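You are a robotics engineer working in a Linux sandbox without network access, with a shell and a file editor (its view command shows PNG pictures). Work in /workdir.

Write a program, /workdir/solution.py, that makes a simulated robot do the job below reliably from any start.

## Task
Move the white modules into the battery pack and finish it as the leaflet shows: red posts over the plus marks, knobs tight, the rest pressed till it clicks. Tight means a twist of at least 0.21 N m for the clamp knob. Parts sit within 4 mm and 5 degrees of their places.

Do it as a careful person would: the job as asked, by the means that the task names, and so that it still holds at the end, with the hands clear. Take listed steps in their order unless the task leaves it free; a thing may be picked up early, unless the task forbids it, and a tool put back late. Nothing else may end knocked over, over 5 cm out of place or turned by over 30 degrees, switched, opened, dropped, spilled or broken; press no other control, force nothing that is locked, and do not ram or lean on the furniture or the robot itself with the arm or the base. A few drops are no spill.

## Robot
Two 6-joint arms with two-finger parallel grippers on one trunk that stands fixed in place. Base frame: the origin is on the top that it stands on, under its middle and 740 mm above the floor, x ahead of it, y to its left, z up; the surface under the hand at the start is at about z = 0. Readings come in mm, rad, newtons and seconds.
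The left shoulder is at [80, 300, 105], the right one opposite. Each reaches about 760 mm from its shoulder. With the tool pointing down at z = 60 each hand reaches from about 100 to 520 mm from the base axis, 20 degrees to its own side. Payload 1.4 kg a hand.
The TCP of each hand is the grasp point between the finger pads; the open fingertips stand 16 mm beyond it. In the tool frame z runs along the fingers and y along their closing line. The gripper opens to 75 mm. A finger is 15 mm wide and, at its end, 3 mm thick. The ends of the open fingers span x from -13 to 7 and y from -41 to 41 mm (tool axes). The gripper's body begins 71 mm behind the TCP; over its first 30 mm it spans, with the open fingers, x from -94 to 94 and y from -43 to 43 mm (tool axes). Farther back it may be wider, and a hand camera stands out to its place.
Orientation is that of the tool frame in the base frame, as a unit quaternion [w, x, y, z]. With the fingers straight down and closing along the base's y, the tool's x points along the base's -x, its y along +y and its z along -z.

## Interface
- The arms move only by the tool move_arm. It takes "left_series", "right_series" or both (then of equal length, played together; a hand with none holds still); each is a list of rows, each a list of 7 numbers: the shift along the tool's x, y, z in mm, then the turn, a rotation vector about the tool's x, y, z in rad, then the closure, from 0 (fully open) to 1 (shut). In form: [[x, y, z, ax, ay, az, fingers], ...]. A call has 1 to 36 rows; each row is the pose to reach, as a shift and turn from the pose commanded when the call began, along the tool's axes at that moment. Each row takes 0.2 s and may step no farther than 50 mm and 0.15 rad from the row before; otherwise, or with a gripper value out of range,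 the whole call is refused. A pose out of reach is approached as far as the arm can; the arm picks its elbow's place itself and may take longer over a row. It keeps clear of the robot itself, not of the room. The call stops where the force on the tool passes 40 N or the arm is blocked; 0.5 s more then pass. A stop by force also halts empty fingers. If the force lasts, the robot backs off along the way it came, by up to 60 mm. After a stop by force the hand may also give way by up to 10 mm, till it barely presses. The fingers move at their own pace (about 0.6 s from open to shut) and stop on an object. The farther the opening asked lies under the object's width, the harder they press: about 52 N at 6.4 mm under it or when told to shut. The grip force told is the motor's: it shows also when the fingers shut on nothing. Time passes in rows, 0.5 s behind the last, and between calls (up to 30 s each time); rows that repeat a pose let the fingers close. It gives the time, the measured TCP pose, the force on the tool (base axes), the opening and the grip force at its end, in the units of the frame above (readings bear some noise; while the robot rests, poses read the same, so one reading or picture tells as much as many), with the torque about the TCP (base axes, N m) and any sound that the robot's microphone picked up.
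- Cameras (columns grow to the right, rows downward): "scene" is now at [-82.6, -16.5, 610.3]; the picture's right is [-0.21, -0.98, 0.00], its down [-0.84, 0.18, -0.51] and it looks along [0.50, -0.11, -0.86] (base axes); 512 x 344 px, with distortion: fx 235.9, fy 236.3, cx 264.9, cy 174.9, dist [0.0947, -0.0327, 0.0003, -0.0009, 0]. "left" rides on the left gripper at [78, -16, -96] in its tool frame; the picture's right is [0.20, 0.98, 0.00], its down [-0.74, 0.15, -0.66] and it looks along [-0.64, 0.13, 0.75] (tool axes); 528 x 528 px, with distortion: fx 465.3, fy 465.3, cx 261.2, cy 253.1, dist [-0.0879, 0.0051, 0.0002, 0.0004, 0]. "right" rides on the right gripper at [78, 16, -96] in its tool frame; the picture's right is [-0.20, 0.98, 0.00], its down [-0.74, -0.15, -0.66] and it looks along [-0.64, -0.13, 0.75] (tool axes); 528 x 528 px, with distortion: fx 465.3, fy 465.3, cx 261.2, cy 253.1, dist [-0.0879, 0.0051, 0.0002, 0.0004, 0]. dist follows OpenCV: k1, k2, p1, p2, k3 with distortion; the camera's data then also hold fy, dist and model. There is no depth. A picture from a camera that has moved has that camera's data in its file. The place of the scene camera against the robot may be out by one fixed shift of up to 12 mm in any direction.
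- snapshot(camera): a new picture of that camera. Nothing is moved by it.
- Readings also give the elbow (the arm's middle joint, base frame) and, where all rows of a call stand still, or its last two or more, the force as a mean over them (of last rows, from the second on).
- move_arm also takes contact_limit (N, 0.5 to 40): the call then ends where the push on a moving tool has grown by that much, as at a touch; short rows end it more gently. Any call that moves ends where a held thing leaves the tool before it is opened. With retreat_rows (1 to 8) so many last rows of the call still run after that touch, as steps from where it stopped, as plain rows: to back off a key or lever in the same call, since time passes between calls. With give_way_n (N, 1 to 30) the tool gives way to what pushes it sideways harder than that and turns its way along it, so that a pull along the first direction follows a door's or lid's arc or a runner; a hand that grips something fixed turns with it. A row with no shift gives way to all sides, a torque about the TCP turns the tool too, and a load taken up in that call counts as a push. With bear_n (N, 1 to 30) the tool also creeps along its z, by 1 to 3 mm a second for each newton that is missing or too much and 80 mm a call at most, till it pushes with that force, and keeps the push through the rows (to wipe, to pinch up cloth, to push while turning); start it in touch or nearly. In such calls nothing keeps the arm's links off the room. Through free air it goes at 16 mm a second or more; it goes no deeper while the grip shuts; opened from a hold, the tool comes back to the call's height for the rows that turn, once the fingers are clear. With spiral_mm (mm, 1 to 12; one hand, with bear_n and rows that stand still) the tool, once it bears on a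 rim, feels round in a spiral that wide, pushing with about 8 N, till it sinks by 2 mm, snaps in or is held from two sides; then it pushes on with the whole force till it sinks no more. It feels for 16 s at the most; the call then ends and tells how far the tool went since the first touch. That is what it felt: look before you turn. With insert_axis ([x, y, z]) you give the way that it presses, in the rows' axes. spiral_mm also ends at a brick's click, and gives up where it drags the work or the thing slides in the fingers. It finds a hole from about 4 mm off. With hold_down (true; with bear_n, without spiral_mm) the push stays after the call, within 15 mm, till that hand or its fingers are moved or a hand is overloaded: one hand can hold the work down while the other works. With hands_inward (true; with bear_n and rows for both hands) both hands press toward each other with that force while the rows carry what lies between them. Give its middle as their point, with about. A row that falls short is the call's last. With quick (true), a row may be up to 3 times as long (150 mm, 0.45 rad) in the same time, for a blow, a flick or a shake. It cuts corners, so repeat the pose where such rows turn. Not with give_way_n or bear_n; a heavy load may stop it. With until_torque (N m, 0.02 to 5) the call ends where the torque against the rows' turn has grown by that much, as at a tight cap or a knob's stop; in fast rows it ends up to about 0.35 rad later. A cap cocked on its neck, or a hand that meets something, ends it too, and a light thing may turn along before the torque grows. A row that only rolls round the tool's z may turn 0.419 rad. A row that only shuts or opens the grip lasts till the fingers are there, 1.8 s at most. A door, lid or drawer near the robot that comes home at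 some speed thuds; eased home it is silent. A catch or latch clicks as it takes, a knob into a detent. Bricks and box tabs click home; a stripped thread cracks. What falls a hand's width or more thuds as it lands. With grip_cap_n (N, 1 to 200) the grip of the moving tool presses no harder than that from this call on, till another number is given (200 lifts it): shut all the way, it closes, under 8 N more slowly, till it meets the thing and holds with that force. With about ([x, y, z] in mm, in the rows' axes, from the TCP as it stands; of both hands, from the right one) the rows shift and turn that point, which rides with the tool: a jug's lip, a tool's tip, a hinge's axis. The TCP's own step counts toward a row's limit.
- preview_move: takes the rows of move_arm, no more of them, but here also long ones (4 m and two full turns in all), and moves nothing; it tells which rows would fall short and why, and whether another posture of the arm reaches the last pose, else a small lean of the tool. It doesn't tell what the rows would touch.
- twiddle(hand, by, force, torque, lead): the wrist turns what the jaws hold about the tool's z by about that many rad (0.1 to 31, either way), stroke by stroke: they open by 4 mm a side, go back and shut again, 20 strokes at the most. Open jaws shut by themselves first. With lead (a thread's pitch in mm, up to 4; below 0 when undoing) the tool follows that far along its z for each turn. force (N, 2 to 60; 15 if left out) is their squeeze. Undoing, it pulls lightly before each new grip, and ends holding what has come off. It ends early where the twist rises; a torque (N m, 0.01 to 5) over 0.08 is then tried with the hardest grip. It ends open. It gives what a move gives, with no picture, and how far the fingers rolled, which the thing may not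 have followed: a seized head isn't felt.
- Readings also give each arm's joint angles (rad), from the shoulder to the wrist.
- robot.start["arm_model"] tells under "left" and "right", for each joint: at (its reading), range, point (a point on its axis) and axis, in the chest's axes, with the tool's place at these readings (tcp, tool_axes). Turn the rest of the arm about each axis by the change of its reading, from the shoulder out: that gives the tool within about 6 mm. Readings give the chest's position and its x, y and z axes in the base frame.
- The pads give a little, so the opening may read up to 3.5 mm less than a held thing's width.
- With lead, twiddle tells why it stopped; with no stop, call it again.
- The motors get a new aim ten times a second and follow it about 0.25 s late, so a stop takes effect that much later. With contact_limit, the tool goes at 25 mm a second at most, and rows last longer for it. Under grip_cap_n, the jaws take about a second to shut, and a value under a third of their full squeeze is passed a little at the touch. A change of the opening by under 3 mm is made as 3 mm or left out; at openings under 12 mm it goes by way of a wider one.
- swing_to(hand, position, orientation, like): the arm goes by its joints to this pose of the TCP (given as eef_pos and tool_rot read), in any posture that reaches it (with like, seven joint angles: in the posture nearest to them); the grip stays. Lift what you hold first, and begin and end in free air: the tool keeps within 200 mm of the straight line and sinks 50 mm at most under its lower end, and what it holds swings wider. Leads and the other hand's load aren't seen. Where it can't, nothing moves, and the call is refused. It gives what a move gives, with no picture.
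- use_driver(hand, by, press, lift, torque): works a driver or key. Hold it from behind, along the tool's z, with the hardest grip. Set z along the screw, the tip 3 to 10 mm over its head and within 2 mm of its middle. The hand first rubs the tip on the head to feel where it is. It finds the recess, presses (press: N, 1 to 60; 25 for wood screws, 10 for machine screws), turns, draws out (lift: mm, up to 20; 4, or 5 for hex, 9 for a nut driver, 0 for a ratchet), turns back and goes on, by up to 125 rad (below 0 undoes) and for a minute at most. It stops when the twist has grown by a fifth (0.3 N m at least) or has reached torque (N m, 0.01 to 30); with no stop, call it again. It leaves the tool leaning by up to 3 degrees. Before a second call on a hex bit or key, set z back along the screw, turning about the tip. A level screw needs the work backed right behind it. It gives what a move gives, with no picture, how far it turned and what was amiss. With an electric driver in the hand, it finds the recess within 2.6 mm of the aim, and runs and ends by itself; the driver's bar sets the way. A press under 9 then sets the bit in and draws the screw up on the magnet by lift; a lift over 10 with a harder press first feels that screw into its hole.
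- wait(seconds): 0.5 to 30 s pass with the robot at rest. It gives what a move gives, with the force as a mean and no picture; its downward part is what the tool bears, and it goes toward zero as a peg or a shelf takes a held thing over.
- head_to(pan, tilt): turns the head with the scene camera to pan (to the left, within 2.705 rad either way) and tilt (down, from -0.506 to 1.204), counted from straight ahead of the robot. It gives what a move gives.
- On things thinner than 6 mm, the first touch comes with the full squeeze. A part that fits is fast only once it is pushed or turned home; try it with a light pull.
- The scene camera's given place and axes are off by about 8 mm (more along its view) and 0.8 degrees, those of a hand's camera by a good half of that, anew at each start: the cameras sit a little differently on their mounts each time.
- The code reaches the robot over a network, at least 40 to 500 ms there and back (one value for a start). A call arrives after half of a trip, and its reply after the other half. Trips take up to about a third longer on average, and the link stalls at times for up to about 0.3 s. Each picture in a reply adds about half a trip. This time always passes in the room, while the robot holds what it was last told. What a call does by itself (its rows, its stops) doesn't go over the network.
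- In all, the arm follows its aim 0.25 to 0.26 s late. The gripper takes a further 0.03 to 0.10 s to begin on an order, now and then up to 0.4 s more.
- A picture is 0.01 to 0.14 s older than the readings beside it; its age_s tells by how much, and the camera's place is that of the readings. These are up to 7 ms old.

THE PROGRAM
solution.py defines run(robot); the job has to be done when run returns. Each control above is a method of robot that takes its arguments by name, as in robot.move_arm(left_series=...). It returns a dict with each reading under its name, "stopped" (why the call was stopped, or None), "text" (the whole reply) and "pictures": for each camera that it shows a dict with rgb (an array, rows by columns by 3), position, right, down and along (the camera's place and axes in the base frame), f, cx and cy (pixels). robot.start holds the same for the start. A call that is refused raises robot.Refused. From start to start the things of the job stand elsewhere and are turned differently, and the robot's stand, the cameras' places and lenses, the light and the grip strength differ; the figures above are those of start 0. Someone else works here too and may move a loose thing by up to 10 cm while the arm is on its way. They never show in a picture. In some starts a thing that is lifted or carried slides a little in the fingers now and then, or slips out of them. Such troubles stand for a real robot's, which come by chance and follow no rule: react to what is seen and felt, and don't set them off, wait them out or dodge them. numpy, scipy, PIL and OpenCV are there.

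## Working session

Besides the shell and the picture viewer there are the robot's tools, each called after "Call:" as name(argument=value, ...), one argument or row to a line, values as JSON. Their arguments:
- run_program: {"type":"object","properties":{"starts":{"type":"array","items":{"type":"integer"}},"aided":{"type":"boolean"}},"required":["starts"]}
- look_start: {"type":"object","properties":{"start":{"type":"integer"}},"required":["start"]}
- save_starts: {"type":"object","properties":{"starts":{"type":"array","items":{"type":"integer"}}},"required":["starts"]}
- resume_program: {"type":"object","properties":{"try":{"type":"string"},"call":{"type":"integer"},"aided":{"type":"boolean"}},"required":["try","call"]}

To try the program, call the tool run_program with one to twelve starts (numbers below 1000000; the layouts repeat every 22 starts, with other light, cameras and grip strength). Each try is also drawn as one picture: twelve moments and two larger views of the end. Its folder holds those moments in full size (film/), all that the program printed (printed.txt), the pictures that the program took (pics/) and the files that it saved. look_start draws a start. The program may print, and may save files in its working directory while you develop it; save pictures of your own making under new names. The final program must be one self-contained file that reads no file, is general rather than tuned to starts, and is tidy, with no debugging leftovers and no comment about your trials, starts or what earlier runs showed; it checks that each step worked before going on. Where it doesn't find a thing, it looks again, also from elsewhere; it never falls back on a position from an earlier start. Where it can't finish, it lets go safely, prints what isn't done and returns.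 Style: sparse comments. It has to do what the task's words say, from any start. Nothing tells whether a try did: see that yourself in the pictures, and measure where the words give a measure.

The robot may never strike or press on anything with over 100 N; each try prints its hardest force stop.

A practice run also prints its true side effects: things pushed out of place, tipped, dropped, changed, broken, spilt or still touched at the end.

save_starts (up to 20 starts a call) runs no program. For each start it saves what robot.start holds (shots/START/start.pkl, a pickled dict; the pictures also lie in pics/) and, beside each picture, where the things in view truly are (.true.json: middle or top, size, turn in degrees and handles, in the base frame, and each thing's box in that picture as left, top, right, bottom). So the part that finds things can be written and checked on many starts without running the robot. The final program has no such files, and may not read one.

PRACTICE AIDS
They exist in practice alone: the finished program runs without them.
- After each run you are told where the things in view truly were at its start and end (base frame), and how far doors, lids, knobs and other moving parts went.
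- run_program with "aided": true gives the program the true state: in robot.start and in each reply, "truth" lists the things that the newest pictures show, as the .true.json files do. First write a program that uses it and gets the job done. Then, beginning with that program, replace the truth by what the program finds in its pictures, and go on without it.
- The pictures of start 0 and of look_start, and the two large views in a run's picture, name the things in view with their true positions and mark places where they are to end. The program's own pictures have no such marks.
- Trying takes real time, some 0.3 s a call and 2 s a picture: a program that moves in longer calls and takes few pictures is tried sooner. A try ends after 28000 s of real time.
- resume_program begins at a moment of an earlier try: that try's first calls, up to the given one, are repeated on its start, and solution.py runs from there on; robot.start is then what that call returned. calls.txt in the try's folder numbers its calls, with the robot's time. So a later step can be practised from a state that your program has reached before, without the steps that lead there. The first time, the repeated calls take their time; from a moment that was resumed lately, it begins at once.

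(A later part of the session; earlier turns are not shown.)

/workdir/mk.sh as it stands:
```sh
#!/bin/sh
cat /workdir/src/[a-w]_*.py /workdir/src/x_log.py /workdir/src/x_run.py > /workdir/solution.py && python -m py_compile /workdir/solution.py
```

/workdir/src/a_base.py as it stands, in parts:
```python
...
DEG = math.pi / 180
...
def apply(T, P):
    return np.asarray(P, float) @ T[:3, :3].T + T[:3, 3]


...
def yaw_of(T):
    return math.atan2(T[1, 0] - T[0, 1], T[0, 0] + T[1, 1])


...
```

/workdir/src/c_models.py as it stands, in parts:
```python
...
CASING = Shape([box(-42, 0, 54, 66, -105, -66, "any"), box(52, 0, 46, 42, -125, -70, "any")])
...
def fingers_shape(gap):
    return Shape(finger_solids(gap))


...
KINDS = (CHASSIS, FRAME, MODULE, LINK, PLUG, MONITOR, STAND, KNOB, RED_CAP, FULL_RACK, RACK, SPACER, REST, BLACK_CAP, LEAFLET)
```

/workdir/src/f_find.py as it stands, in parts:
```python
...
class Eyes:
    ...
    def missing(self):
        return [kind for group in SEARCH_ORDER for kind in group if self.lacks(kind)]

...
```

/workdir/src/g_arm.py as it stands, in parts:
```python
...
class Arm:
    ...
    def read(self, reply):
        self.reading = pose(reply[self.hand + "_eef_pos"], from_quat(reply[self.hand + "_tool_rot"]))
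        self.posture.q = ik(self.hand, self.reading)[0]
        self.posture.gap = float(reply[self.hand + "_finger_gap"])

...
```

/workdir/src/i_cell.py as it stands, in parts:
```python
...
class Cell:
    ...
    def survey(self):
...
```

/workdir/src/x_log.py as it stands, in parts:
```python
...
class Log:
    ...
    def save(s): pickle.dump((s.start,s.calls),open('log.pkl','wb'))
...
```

```bash
cd /workdir; cat src/h_plan.py src/i_cell.py src/x_log.py src/x_run.py devw.py dev.py
```

```text
# Planning: room for the arm, paths, and the grasps and stopovers that bring a part to its place.

ROOMY = 15.0
READY = np.array([0.0, -0.35, 1.55, 1.25, 0.0, 0.0])


class Stop:
    """A place for a part; mouth is the height over it at which the part meets the rim of what takes it."""

    def __init__(self, where, turn=0.0, mouth=0.0, base=None, final=False):
        self.where, self.turn, self.mouth, self.base, self.final = where, turn, mouth, base, final

    def pose(self, rise=0.0):
        return shifted(self.where() @ flat(0, 0, self.turn), (0, 0, rise))


def turns_of(kind):
    return np.arange(0, 2 * math.pi - 0.01, kind.period if kind.period > 1 else math.pi / 6)


def openings(width, picking):
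    return [min(width + extra, FULL_GAP) for extra in ((20, 14, 9) if picking else (12, 7))]


class Planner:
    def __init__(self, world, ground):
        self.world, self.ground = world, ground
        self.headroom = 100.0

    def offset(self, hand):
        return self.world.x[self.world.at[hand]][OFFSET]

    def margin(self, hand, T):
        return ik(hand, T, self.offset(hand))[1]

    def obstacles(self, hand=None, without=None):
        found = [(t.shape, t.T) for t in self.world.things if not t.hand and t is not without] + [(TRUNK, np.eye(4))]
        for other in HANDS if hand else ():
            if other != hand:
                arm = self.world.arms[other]
                frames = chain(other, arm.q + self.offset(other))
                found += list(zip(LINKS, frames)) + [(CASING, frames[-1]), (fingers_shape(round(arm.gap)), frames[-1])]
        return found

    @staticmethod
    def room_for(shape, T, obstacles, most=ROOMY):
        return min([most] + [gap_between(shape, T, other, at, most) for other, at in obstacles])

    def room(self, hand, T, gap, obstacles, held=None, most=ROOMY, floor=0.0):
        """The least distance of arm, hand and load from the table and the obstacles; the bulkier parts need more."""
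        frames = chain(hand, ik(hand, T)[0])
        parts = [(fingers_shape(round(gap)), T, 0), (CASING, T, 2)] + [(held.shape, T @ held.T, 0)] * bool(held)
        least = most
        for shape, at, extra in parts:
            least = min(least, apply(at, shape.hull)[:, 2].min() - extra - floor,
                        self.room_for(shape, at, obstacles + [(LINKS[1], frames[1])], least + extra) - extra)
        for shape, at in list(zip(LINKS, frames))[2:]:
            least = min(least, apply(at, shape.hull)[:, 2].min() - 8, self.room_for(shape, at, obstacles, least + 8) - 8)
        return least

    def opening(self, hand, T, width, picking, obstacles):
        """The gap to open to at a grasp, and the room that is then left on the fingers' tighter side."""
        options = [(min(self.room(hand, T, gap, obstacles, most=8), (gap - width) / 2), gap) for gap in openings(width, picking)]
        return max(options)[::-1]

    def clear_rise(self, thing, T):
        obstacles = self.obstacles(without=thing)
        rises = (h for h in range(20, 120, 8) if self.room_for(thing.shape, shifted(T, (0, 0, h)), obstacles) > 7)
        return next(rises, 120)

    def raised(self, hand, q, height):
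        """A posture with the tool at that height: straight up as far as that goes, then by the shoulder."""
        T = fk(hand, q)
        for z in np.arange(T[2, 3] + 10, height + 5, 10):
            higher, margin = ik(hand, shifted(T, (0, 0, z - T[2, 3])))
            if margin < 0.08:
                break
            q = higher
        while fk(hand, q)[2, 3] < height - 6 and q[1] > -1.2:
            q = q - (0, 0.02, 0, 0, 0, 0)
        return q

    def path(self, hand, goal):
        """Rows of joint readings from where the arm is to the readings goal, as low as there is room for."""
        arm, obstacles = self.world.arms[hand], self.obstacles(hand)

        def room_at(q):
            T = self.world.arm_pose(hand, q, arm.way)
            return self.room(hand, T, arm.gap, obstacles, arm.held, floor=self.headroom), T[:3, 3]

        ends = [room_at(q) for q in (arm.q, goal)]
        low = max(fk(hand, q)[2, 3] for q in (arm.q, goal))
        options = [[]] + [[self.raised(hand, q, low + h) for q in (arm.q, goal)] for h in (0, 25, 55, 90, 140, 200)]
        tucked = [np.concatenate([q[:1], READY[1:5], q[5:]]) for q in (arm.q, goal)]
        options += [[up[0], *tucked, up[1]] for up in options[3:6:2]] + [tucked]
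        best = (-np.inf, None)
        for between in options:
            rows, least = rows_through(hand, [arm.q, *between, goal]), np.inf
            for q in rows[:-1]:
                room, at = room_at(q)
                least = min(least, room - min([ROOMY - 1] + [r - 2 + 0.2 * np.linalg.norm(at - p) for r, p in ends]))
                if least < min(best[0], 0):
                    break
            if least >= 0:
                return rows
            best = max(best, (least, rows), key=lambda option: option[0])
        if best[0] < -8:
            raise Trouble(f"no free way for the {hand} arm")
        return best[1]

    def spots(self, thing, most=22):
        """Free places on the table, the roomiest first."""
        size = np.sort(thing.shape.high - thing.shape.low)[1] / 2
        room = self.ground.room(self.obstacles(without=thing))
        cells = self.ground.points
        usable = (room > size + 14) & (cells[..., 0] > 70) & (cells[..., 0] < 540) & (np.abs(cells[..., 1]) < 560)
        merit = np.where(usable, np.minimum(room - size, 70) - 0.12 * np.abs(cells[..., 1]), -np.inf)
        found = []
        while len(found) < most and np.isfinite(merit.max()):
            found.append(cells[np.unravel_index(merit.argmax(), merit.shape)])
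            merit[np.linalg.norm(cells - found[-1], axis=-1) < 55] = -np.inf
        return found

    def table_stops(self, thing):
        return [Stop(lambda T=flat(*spot[:2], yaw) @ rest: T) for spot in self.spots(thing) for rest in thing.kind.rests[:1]
                for yaw in np.arange(12) * math.pi / 6]

    def costs(self, grasps, poses, rises, margins):
        """For each pose of a part, hand and grasp: how awkward it is, by the arm's limits and the tool's lean."""
        tools = np.array(poses)[:, None] @ np.array([g.T for g in grasps])
        lean = np.arccos(np.clip(-tools[..., 2, 2], -1, 1))
        lowest = np.minimum((tools[..., 2, :3] @ CASING.hull.T).min(-1) - 3, (tools[..., 2, :3] @ fingers_shape(40).hull.T).min(-1))
        base = np.where((lean < 1.12) & (lowest + tools[..., 2, 3] > 0.5), 1.5 * lean ** 2 + [g.cost for g in grasps], np.inf)
        above = tools.copy()
        above[..., 2, 3] += np.array(rises)[:, None]
        costs = []
        for hand in HANDS:
            margin = np.minimum(self.margin(hand, tools), self.margin(hand, above) + 0.02)
            costs.append(np.where(margin > margins, base + 30 * np.maximum(0.3 - margin, 0) ** 2, np.inf))
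        return np.stack(costs, 1)

    def route(self, thing, goals, stopovers=(), shunned=()):
        """The cheapest way to one of the goals: its cost, and hand, grasp and stop of its first leg; None if there is none."""
        best = self.search(thing, goals, [], shunned)
        if best is None or best[0] > 4:
            best = self.search(thing, goals, list(stopovers) + self.table_stops(thing), shunned)
        return best

    def search(self, thing, goals, stopovers, shunned):
        grasps, margins = list(thing.kind.grasps), np.full(len(thing.kind.grasps), 0.085)
        if thing.hand:
            grasps, margins = grasps + [Grasp(inv(thing.T), thing.width)], np.append(margins, 0.035)
        stops = [None] + goals + stopovers
        poses = [self.world.where(thing)] + [stop.pose() for stop in stops[1:]]
        rises = [20] + [self.clear_rise(thing, goals[0].pose())] * len(goals) + [25 + stop.mouth for stop in stopovers]
        cost = self.costs(grasps, poses, rises, margins)
        if thing.kind is KNOB:
            cost[1:1 + len(goals)] += [25 * (1 + g.T[2, 2]) ** 0.5 for g in grasps]
        for hand, grasp in shunned:
            cost[0, HANDS.index(hand), grasps.index(grasp)] += 2.5
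        puts, picks = cost.reshape(len(stops), -1), cost.reshape(len(stops), -1).copy()
        if thing.hand:
            picks[:, len(grasps) - 1::len(grasps)] = picks[0] = np.inf
            picks[0, (HANDS.index(thing.hand) + 1) * len(grasps) - 1] = 0
        obstacles, checked = self.obstacles(without=thing), {(0, picks[0].argmin(), True)} if thing.hand else set()
        for _ in range(400):
            total, legs = cheapest(picks, puts, len(goals))
            if not np.isfinite(total):
                return None
            ends = [end for start, label, stop in legs for end in ((start, label, True), (stop, label, False))]
            if checked.issuperset(ends):
                break
            for node, label, picking in set(ends) - checked:
                checked.add((node, label, picking))
                hand, grasp = HANDS[label // len(grasps)], grasps[label % len(grasps)]
                room = self.opening(hand, poses[node] @ grasp.T, grasp.width, picking, obstacles)[1]
                least = 0.8 if grasp in thing.kind.grasps else -0.5
                (picks if picking else puts)[node, label] += 0.15 * max(6 - room, 0) if room > least else np.inf
                if node > len(goals) and not stops[node].base and self.room_for(thing.shape, poses[node], obstacles) < 12:
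                    puts[node] = np.inf
        else:
            return None
        _, label, stop = legs[0]
        return total, HANDS[label // len(grasps)], grasps[label % len(grasps)], stops[stop]

    def view_pose(self, hand, target, distance, aside=0.0):
        """A free pose of the tool from which its camera sees a point, from about that far and that far round."""
        arm, mount, obstacles = self.world.arms[hand], self.world.mount(hand), self.obstacles(hand)
        bearing = math.atan2(*(target - arm_foot(hand))[1::-1])
        eye, sight = mount[:3, 3], mount[:3, :3] @ unit((0, -0.2, 1))
        options = []
        for turn in np.arange(-1.8, 1.81, 0.3):
            for lean in np.arange(-0.6, 0.7, 0.15):
                for farther in (1, 1.2, 1.5, 0.85):
                    R = down(bearing + turn, lean)
                    options.append((abs(turn - aside) + 1.5 * abs(lean + 0.3) + 3 * abs(farther - 1),
                                    pose(target - R @ (eye + sight * distance * farther), R)))
        margins = self.margin(hand, np.array([T for _, T in options]))
        for _, T in sorted((o for o, m in zip(options, margins) if m > 0.1), key=lambda o: o[0])[:60]:
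            if self.room(hand, T, arm.gap, obstacles, arm.held, 30, self.headroom) > 25:
                return T
        return None


def cheapest(picks, puts, goals, stopover=3.0):
    """The cheapest chain of at most four legs from node 0 to one of the next nodes: its cost and (start, label, stop) of each."""
    labels = np.arange(picks.shape[1])
    to = puts[1:1 + goals].argmin(0) + 1
    values, steps = [puts[to, labels]], [(to, None)]
    for _ in range(3 * (len(picks) > 1 + goals)):
        onward = picks + values[-1]
        onward[:1 + goals] = np.inf
        through = puts + onward.min(1)[:, None] + stopover
        to = through.argmin(0)
        values.append(through[to, labels])
        steps.append((to, onward.argmin(1)))
    totals = picks[0] + np.array(values)
    depth, label = np.unravel_index(totals.argmin(), totals.shape)
    legs, start = [], 0
    for to, following in steps[depth::-1]:
        legs.append((start, label, to[label]))
        start, label = to[label], None if following is None else following[to[label]]
    return float(totals.min()), legs


def rows_through(hand, postures):
    """Joint readings, row by row, along straight lines between postures, slowing down at each."""
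    rows = []
    for a, b in zip(postures, postures[1:]):
        poses = [fk(hand, a + s * (b - a)) for s in np.linspace(0, 1, 6)]
        length = sum(max(np.linalg.norm(B[:3, 3] - A[:3, 3]) / 36, angle_between(A, B) / 0.11) for A, B in zip(poses, poses[1:]))
        count = math.ceil(length) + 3
        speed = np.minimum(np.minimum(np.arange(count) + 1, count - np.arange(count) - 0.5), 3)
        rows += [a + s * (b - a) for s in np.cumsum(speed) / speed.sum()] if length > 0.01 else []
    return rows or [postures[-1]]


# Both arms and the cameras together: getting about, and finding what is on the table.

PARKED = np.array([1.35, -0.45, 1.35, 1.2, 0.0, 0.0])


class Cell:
    def __init__(self, robot):
        self.robot, self.world = robot, World()
        self.arms = {hand: Arm(robot, self.world, hand) for hand in HANDS}
        self.arms["left"].other, self.arms["right"].other = self.arms["right"], self.arms["left"]
        self.eyes = Eyes(robot, self.world)
        self.planner = Planner(self.world, self.eyes.ground)
        self.parked = set()

    def go(self, hand, q):
        self.planner.headroom = 90.0 if self.eyes.missing() else 25.0
        self.arms[hand].follow(self.planner.path(hand, q))

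    def park(self, hand):
        if hand not in self.parked:
            self.go(hand, PARKED * (SIDE[hand], 1, 1, 1, 1, 1))
            self.parked.add(hand)

    def take_up(self, hand):
        """Makes a hand the working one, with the other out of its way."""
        self.park(self.arms[hand].other.hand)
        self.parked.discard(hand)
        return self.arms[hand]

    def travel(self, hand, T):
        self.go(hand, self.take_up(hand).joints_for(T))

    def nearer_hand(self, point):
        return "left" if point[1] > 0 else "right"

    def look_at(self, point, distance=330.0, aside=0.0, hand=None):
        """Looks at a point with a hand's camera; gives the things that fit, or None where there is no such view."""
        point = np.asarray(point, float)
        hand = hand or self.nearer_hand(point)
        self.take_up(hand)
        T = self.planner.view_pose(hand, point, distance, aside)
        if T is None:
            return None
        try:
            self.travel(hand, T)
        except Trouble:
            return None
        return self.eyes.look(hand)

    def scan(self, pans=(0.0, 0.6, -0.6), tilt=1.0):
        for hand in HANDS:
            self.park(hand)
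        for pan in pans:
            self.robot.head_to(pan=pan, tilt=tilt)
            self.eyes.look("scene")

    def lift_clear(self):
        """Raises both hands from where they start, straight up."""
        for hand, arm in self.arms.items():
            arm.follow(rows_through(hand, [arm.posture.q, self.planner.raised(hand, arm.posture.q, 240)]))

    def calibrate(self, hand):
        chassis = self.world.all(CHASSIS)[0]
        middle = apply(chassis.T, (0, -24, 10))
        toward = unit((arm_foot(hand) - middle) * (1, 1, 0)) * max(np.linalg.norm(arm_foot(hand) - middle) - 520, 0)
        for distance, aside in ((400, 0), (300, 0.9), (300, -0.9)):
            self.look_at(middle + toward, distance, aside, hand)

    def search(self, kinds, near=None, looks=30):
        """Follows up leads and looks over the table that nothing accounts for, till none of these kinds is missing."""
        eyes, ground = self.eyes, self.eyes.ground
        fresh = np.min([np.linalg.norm(ground.points - arm_foot(hand), axis=-1) for hand in HANDS], axis=0) < 760
        for count in range(looks):
            wanted = set(kinds) & set(eyes.missing())
            if not wanted:
                break
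            eyes.leads = [(kind, T, score) for kind, T, score in eyes.leads if eyes.lacks(kind) and eyes.is_vacant(kind, T)]
            leads = [3 * score * ground.near(apply(T, kind.shape.middle), 25) for kind, T, score in eyes.leads if kind in wanted]
            worth = np.max([0.6 * ground.unexplained(self.planner.obstacles()) + 0.01 * ground.outline] + leads, axis=0)
            if near is not None:
                worth = worth + 0.8 * ground.near(near, 130) * ground.outline
            place = ground.points[np.unravel_index((worth * fresh).argmax(), worth.shape)]
            fresh = fresh * (1 - 0.75 * ground.near(place, 80))
            self.look_at(place, 330, (0, 0.8, -0.8)[count % 3])

    def survey(self):
        for hand in HANDS:
            self.world.fit(hand, self.eyes.view_of(hand, self.robot.start["pictures"][hand]), None)
        self.lift_clear()
        self.scan()
        if not self.world.all(CHASSIS):
            self.scan((0.3, -0.3), 0.85)
            self.search([CHASSIS])
        if not self.world.all(CHASSIS):
            raise Trouble("the chassis was not found")
        for hand in HANDS:
            self.calibrate(hand)
        self.search(KINDS)
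import os, sys, time, pickle, traceback
np.set_printoptions(precision=2,suppress=True,linewidth=170)
class Log:
    def __init__(s,robot):
        s.robot=robot; s.calls=[]; s.start=robot.start; s.Refused=robot.Refused; s.note=None; s.base=0
    def __getattr__(s,name):
        if name.startswith('__'): raise AttributeError(name)
        def f(**kw):
            r=getattr(s.robot,name)(**kw)
            s.calls.append((name,kw,r,s.note)); return r
        return f
    def save(s): pickle.dump((s.start,s.calls),open('log.pkl','wb'))
    @property
    def n(s): return s.base+len(s.calls)
def run(robot):
    robot=Log(robot);t0=time.time()
    try:
        cell=Cell(robot);cell.survey()
        print(len(robot.calls),sum(c[0]=='snapshot' for c in robot.calls),'%.0fs'%(time.time()-t0),'missing',cell.eyes.missing() and [k.name for k in cell.eyes.missing()],[t for t in cell.world.things if not t.sure])
    except Exception: traceback.print_exc(file=sys.stdout)
    robot.save()
exec(open('fitgeo.py').read())
def world_from(r):
    W=World()
    for h in HANDS: W.arms[h].q=ik(h,reading(r,h))[0];W.arms[h].gap=r[h+'_finger_gap']
    return W
def overlay(W,eye,view,scale=2,extra=()):
    im=cv2.resize(np.clip(view.rgb,0,255).astype(np.uint8)[:,:,::-1].copy(),None,fx=scale,fy=scale,interpolation=cv2.INTER_CUBIC)
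    C=W.camera(eye)[0];sc=W.scene(eye)
    for k,t in enumerate(W.things):
        E=Edges(view,C,sc,k,step=2.5 if eye=='scene' else 4,most=600)
        for p in E.uv: cv2.circle(im,(int((p[0]+0.5)*scale*16-8),int((p[1]+0.5)*scale*16-8)),10,(0,255,255),-1,cv2.LINE_AA,4)
    if eye in HANDS: im=im[::-1,::-1].copy()
    for t,txt in extra:
        p=view.project(apply(inv(C)@W.where(t),t.shape.middle))
        if eye in HANDS: p=np.array([view.w,view.h])-p
        cv2.putText(im,txt,(int(p[0]*scale)+8,int(p[1]*scale)-8),0,0.4,(0,255,0),1)
    return im
def tile(ims,cols,out='v/m.png'):
    ims=list(ims);H=max(i.shape[0] for i in ims);Wd=max(i.shape[1] for i in ims)
    ims=[cv2.copyMakeBorder(i,0,H-i.shape[0],0,Wd-i.shape[1],cv2.BORDER_CONSTANT) for i in ims]
    while len(ims)%cols: ims.append(np.zeros_like(ims[0]))
    cv2.imwrite(out,np.vstack([np.hstack(ims[i:i+cols]) for i in range(0,len(ims),cols)]))
KN={'pack chassis':CHASSIS,'pack module':MODULE,'cooling spacer':SPACER,'clamp frame':FRAME,'clamp knob':KNOB,'busbar link':LINK}
def truth_pose(t):
    T=flat(*t['centre'][:2],t['yaw']*DEG,t['foot_top_z'][0])
    return T@pose((0,24,0)) if t['name']=='pack chassis' else T
def load_truth(s):
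    out={}
    for c in ('scene','left','right'):
        d=json.load(open(f'shots/{s}/pics/000_{c}.true.json'))
        for t in d if isinstance(d,list) else d.get('things',d): out[tuple(t['centre'])]=t
    return list(out.values())
def add_truth(W,truth,sd=spread((0.4,0.4,0.1),(0.1,0.1,0.4))):
    for t in truth:
        if t['name'] in KN: W.add(KN[t['name']],truth_pose(t),sd)
import json,glob,pickle,os,sys,time
for f in sorted(glob.glob('/workdir/src/[a-w]_*.py')):
    exec(compile(open(f).read(),f,'exec'))
np.set_printoptions(precision=2,suppress=True,linewidth=170)
def loadpic(path):
    p=json.load(open(path[:-4]+'.json'))
    p['rgb']=cv2.imread(path)[:,:,::-1].copy()
    for k in ('position','right','down','along','dist'): p[k]=np.array(p[k],float)
    return p
```

```bash
cd /workdir; python - <<'E'
import re
p='src/h_plan.py';s=open(p).read()
s=s.replace("""parts = [(fingers_shape(round(gap)), T, 0), (CASING, T, 2)] + [(held.shape, T @ held.T, 0)] * bool(held)""",
"""parts = [(fingers_shape(round(gap)), T, 0), (CASING, T, 2)] + ([(held.shape, T @ held.T, 0)] if held else [])""")
open(p,'w').write(s)
E
cat > src/x_run.py <<'E'
def run(robot):
    robot=Log(robot);t0=time.time()
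    try:
        cell=Cell(robot);cell.survey()
        print(len(robot.calls),sum(c[0]=='snapshot' for c in robot.calls),'%.0fs'%(time.time()-t0),'missing',[k.name for k in cell.eyes.missing()])
    except Exception: print(''.join(traceback.format_exc().splitlines(True)[-8:]))
    robot.save()
    pickle.dump([(t.kind.name,t.T) for t in cell.world.things],open('things.pkl','wb'))
E
./mk.sh; cat fitgeo.py | head -40
```

```text
exec(open('dev.py').read())
def twist(x): return pose(x[:3],rot(x[3:]))
def draw(view,items,scale=1):
    im=np.clip(view.rgb,0,255).astype(np.uint8)[:,:,::-1].copy()
    im=cv2.resize(im,None,fx=scale,fy=scale,interpolation=cv2.INTER_CUBIC)
    for uv,w in items:
        for p,a in zip(uv,w):
            cv2.circle(im,(int((p[0]+0.5)*scale*16-8),int((p[1]+0.5)*scale*16-8)),12,(0,255,0) if a>0.4 else (255,0,255),-1,cv2.LINE_AA,4)
    return im
def coarse(view,cam,scene,index,R=60,rolls=(-4,-2,0,2,4)):
    E=Edges(view,cam,scene,index,step=6,most=300,border=30)
    best=(-1,None)
    Q=apply(inv(cam)@scene[index][1],E.points)
    g=np.arange(-R,R+1,4.0)/view.f[0]
    V=np.array([(a,b,c*DEG) for a in g for b in g for c in rolls])
    Rs=Rotation.from_rotvec(V).as_matrix()
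    uv=view.project(np.einsum('gij,nj->ngi',Rs,Q))
    sc=E.agreement(view,uv,3.5)
    k=sc.argmax()
    return cam@pose((0,0,0),Rs[k].T),sc[k]
def refine(view,cam,scene,index,sched=((14,6),(8,3),(4,1.2),(3,0.7)),prior=(10,0.08)):
    "camera pose against one shape"
    for reach,sig in sched:
        E=Edges(view,cam,scene,index)
        if len(E)<10: return cam,E,np.zeros(len(E)),None
        E.search(view,reach)
        for it in range(4):
            Q,r,w=E.errors(view,inv(cam)@scene[index][1],sig*(1.5 if it==0 else 1))
            J=E.jacobian(view,Q)
            H=J.T@(J*w[:,None])/sig**2+np.diag([1/prior[0]**2]*3+[1/prior[1]**2]*3)*10
            x=np.linalg.solve(H,J.T@(w*r)/sig**2)
            cam=cam@inv(twist(x))
    return cam,E,w,r
def fit_params(build,p,free,obs,rounds=3,sched=((5,2),(4,1.2),(3,0.8)),sd=2.0,others=lambda o:[]):
    "obs: dicts with view, cam, T; moves cam and p"
    for reach,sig in sched:
        sh=build(p)
        dC=[]
        for k in free:
            q=dict(p);q[k]+=0.01;dC.append((build(q).corners-sh.corners)/0.01)
```

Call:
run_program(
  starts=[17],
)

```text
start 17: the program ran to its end; ended at 317 s after 88 calls; force stops 0; side effects: none; picture: runs/011_start17/film.png
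truly, at the start (base frame, mm): pack chassis middle [310.0, 48.0, 42.0], turned -92.0 degrees; pack module middle [274.0, 302.0, 36.0], turned 87.0 degrees; pack module middle [301.0, 390.0, 36.0], turned -80.0 degrees; pack module middle [472.0, 293.0, 36.0], turned -100.0 degrees; pack module middle [514.0, 414.0, 36.0], turned -3.0 degrees; cooling spacer middle [481.0, -185.0, 47.0], turned -89.0 degrees; cooling spacer middle [482.0, -229.0, 47.0], turned -89.0 degrees; cooling spacer middle [482.0, -273.0, 47.0], turned -89.0 degrees; cooling spacer middle [483.0, -317.0, 47.0], turned -89.0 degrees; cooling spacer middle [483.0, -361.0, 47.0], turned -89.0 degrees; clamp frame middle [507.0, 34.0, 18.0], turned -94.0 degrees; clamp knob middle [275.0, -199.0, 15.0], turned -110.0 degrees; clamp knob middle [159.0, -442.0, 15.0], turned 91.0 degrees; busbar link middle [137.0, -49.0, 9.0], turned -60.0 degrees; busbar link middle [92.0, -154.0, 9.0], turned 55.0 degrees; busbar link middle [603.0, -277.0, 9.0], turned -21.0 degrees
truly, at the end (base frame, mm): pack chassis middle [310.0, 48.0, 42.0], turned -92.0 degrees; pack module middle [274.0, 302.0, 36.0], turned 87.0 degrees; pack module middle [301.0, 390.0, 36.0], turned -80.0 degrees; pack module middle [472.0, 293.0, 36.0], turned -100.0 degrees; pack module middle [514.0, 414.0, 36.0], turned -3.0 degrees; cooling spacer middle [481.0, -185.0, 47.0], turned -89.0 degrees; cooling spacer middle [482.0, -229.0, 47.0], turned -89.0 degrees; cooling spacer middle [482.0, -273.0, 47.0], turned -89.0 degrees; cooling spacer middle [483.0, -317.0, 47.0], turned -89.0 degrees; cooling spacer middle [483.0, -361.0, 47.0], turned -89.0 degrees; clamp frame middle [507.0, 34.0, 18.0], turned -94.0 degrees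; clamp knob middle [275.0, -199.0, 15.0], turned -110.0 degrees; clamp knob middle [159.0, -442.0, 15.0], turned 91.0 degrees; busbar link middle [137.0, -49.0, 9.0], turned -60.0 degrees; busbar link middle [92.0, -154.0, 9.0], turned 55.0 degrees; busbar link middle [603.0, -277.0, 9.0], turned -21.0 degrees
88 33 183s missing []
```

View /workdir/runs/011_start17/film.png

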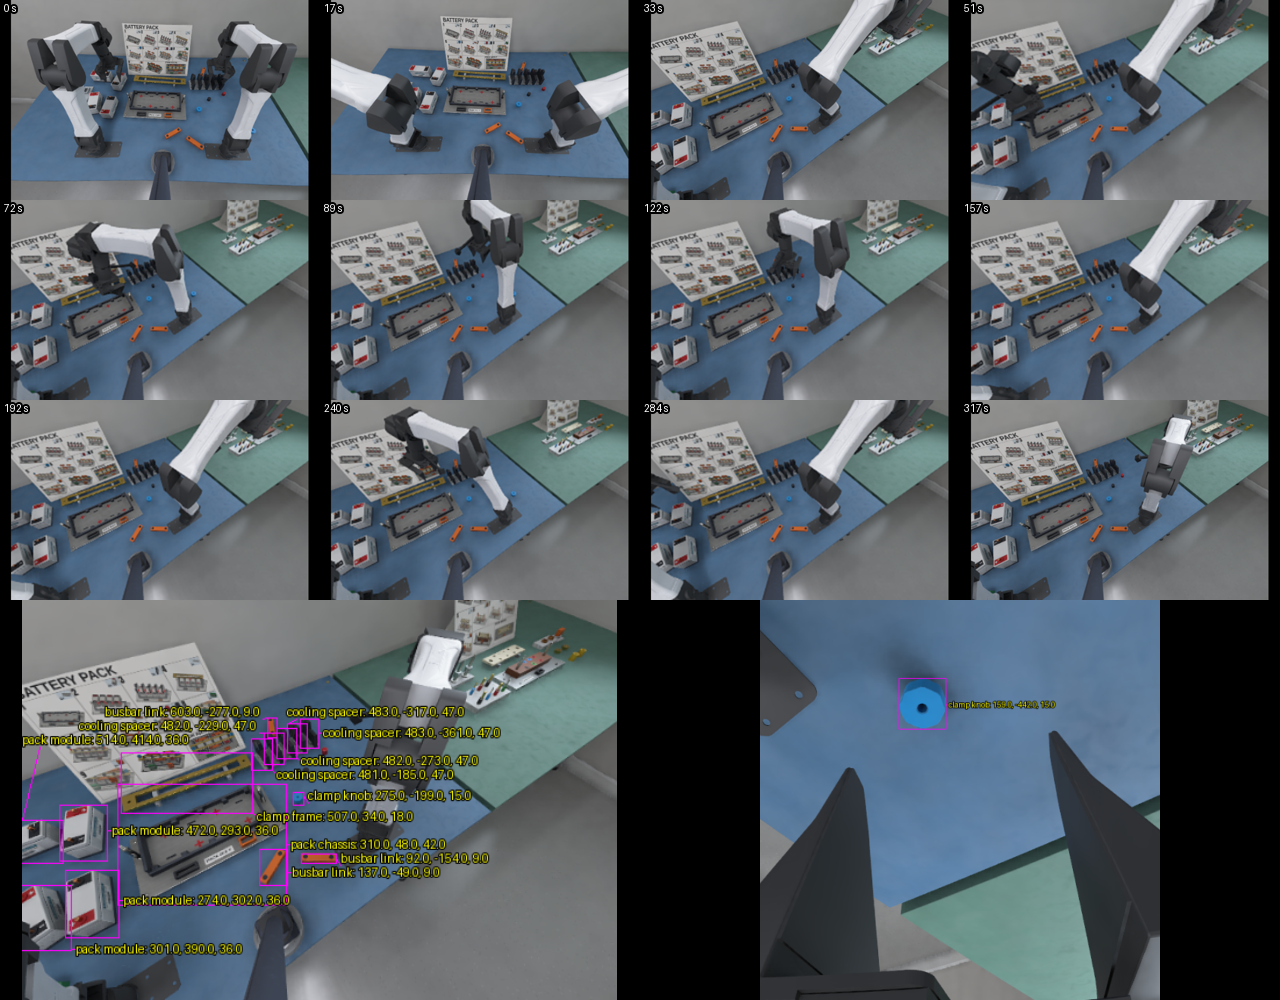

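```bash
cd /workdir; ls runs/011_start17 runs/011_start17/pics | head -30; cat > t20.py <<'E'
exec(open('dev.py').read())
d=sys.argv[1]
for n,T in pickle.load(open(d+'/things.pkl','rb')):
    k=[k for k in KINDS if k.name==n][0]
    print('%-16s'%n,apply(T,k.shape.middle),'%.1f'%(yaw_of(T)/DEG))
st,calls=pickle.load(open(d+'/log.pkl','rb'))
for i,(n,kw,r,note) in enumerate(calls[:8]): print(n,list(r.keys()) if i in(0,4) else '')
print(calls[0][2]['text'])
E
python t20.py runs/011_start17; cat runs/011_start17/calls.txt | cut -c1-100 | head -20
```

```text
runs/011_start17:
calls.txt
film
film.png
log.pkl
pics
printed.txt
solution.py
things.pkl

runs/011_start17/pics:
000_left.json
000_left.png
000_right.json
000_right.png
000_scene.json
000_scene.png
008_scene.json
008_scene.png
011_scene.json
011_scene.png
013_scene.json
013_scene.png
016_left.json
016_left.png
018_left.json
018_left.png
022_left.json
022_left.png
027_right.json
chassis          [312.48  46.6   42.03] -92.2
module           [520.19 411.75  35.98] -3.3
cooling spacer   [ 483.68 -364.55   46.26] 90.3
cooling spacer   [ 483.34 -320.57   46.29] 90.1
cooling spacer   [ 483.16 -276.54   46.3 ] 90.1
cooling spacer   [ 483.   -232.66   46.21] 90.7
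cooling spacer   [ 482.94 -188.64   46.24] 90.3
spacer rack      [ 483.87 -276.61   10.78] 90.3
module           [476.63 290.77  36.19] -100.2
clamp frame      [510.48  30.3   17.78] 85.8
frame rest       [510.58  30.28   6.83] 85.9
leaflet          [673.85  58.96 140.  ] -93.4
module           [278.56 301.19  36.04] 86.4
clamp knob       [ 276.51 -200.07   15.03] 23.1
cell monitor     [148.43 406.38   9.93] 149.1
red cap          [ 402.37 -378.3    10.53] 10.3
service plug     [360.03 549.33   8.63] -9.7
busbar link      [139.17 -49.56   8.97] 120.1
black cap        [ 359.88 -278.08   10.5 ] 1.3
module           [306.46 389.13  35.89] -80.5
plug stand       [367.06 484.04   8.03] -0.6
busbar link      [ 604.97 -280.97    9.07] 158.4
busbar link      [  93.35 -154.77    9.01] 54.8
clamp knob       [ 159.1  -443.06   15.05] -7.1
move_arm ['stopped', 'text', 't', 'left_eef_pos', 'left_tool_rot', 'left_contact_force', 'left_torque', 'left_finger_gap', 'left_grasp_force', 'left_joint angles', 'left_elbow', 'right_eef_pos', 'right_tool_rot', 'right_contact_force', 'right_torque', 'right_finger_gap', 'right_grasp_force', 'right_joint angles', 'right_elbow', "left joints allow a turn about the tool's z of", 'chest position', 'chest axes', 'head pan, tilt', 'pictures']
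move_arm 
move_arm 
move_arm 
head_to ['stopped', 'text', 't', 'left_eef_pos', 'left_tool_rot', 'left_contact_force', 'left_torque', 'left_finger_gap', 'left_grasp_force', 'left_joint angles', 'left_elbow', 'right_eef_pos', 'right_tool_rot', 'right_contact_force', 'right_torque', 'right_finger_gap', 'right_grasp_force', 'right_joint angles', 'right_elbow', 'chest position', 'chest axes', 'head pan, tilt', 'pictures']
snapshot 
head_to 
snapshot 
t: 2.9
left_eef_pos: [372.0, 291.9, 236.7]
left_tool_rot: [0.177, -0.001, 0.984, -0.013]
left_contact_force: [2.2, -0.4, 1.9]
left_torque: [0.0, -0.01, -0.02]
left_finger_gap: 74.9
left_grasp_force: 0.0
left_joint angles: [0.012, 0.082, 0.0, 1.283, 1.419, 1.548, 0.017]
left_elbow: [101.9, 300.1, 367.9]
right_eef_pos: [400.2, -292.9, 124.0]
right_tool_rot: [0.0, -0.007, 1.0, 0.012]
right_contact_force: [-0.8, 0.2, -0.2]
right_torque: [0.02, 0.03, 0.01]
right_finger_gap: 74.9
right_grasp_force: 0.0
right_joint angles: [0.01, 0.442, 0.0, 1.286, 1.412, 1.546, -0.005]
right_elbow: [192.9, -298.9, 343.9]
left joints allow a turn about the tool's z of: [2.094, -2.094]
chest position: [-0.0, -0.0, 105.1]
chest axes: [[1.0, 0.0, 0.0], [0.0, 1.0, 0.0], [0.0, 0.0, 1.0]]
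head pan, tilt: [0.005, 0.965]
1 2.9 s move_arm
2 5.8 s move_arm
3 10.7 s move_arm
4 15.7 s move_arm
5 17.1 s head_to
6 17.5 s snapshot
7 28.8 s head_to
8 29.1 s snapshot
9 32.3 s head_to
10 32.6 s snapshot
11 40.1 s move_arm
12 40.4 s snapshot
13 44.9 s move_arm
14 45.2 s snapshot
15 51.3 s move_arm
16 51.7 s snapshot
17 60.1 s move_arm
18 66.6 s move_arm
19 67.1 s snapshot
20 71.5 s move_arm
```

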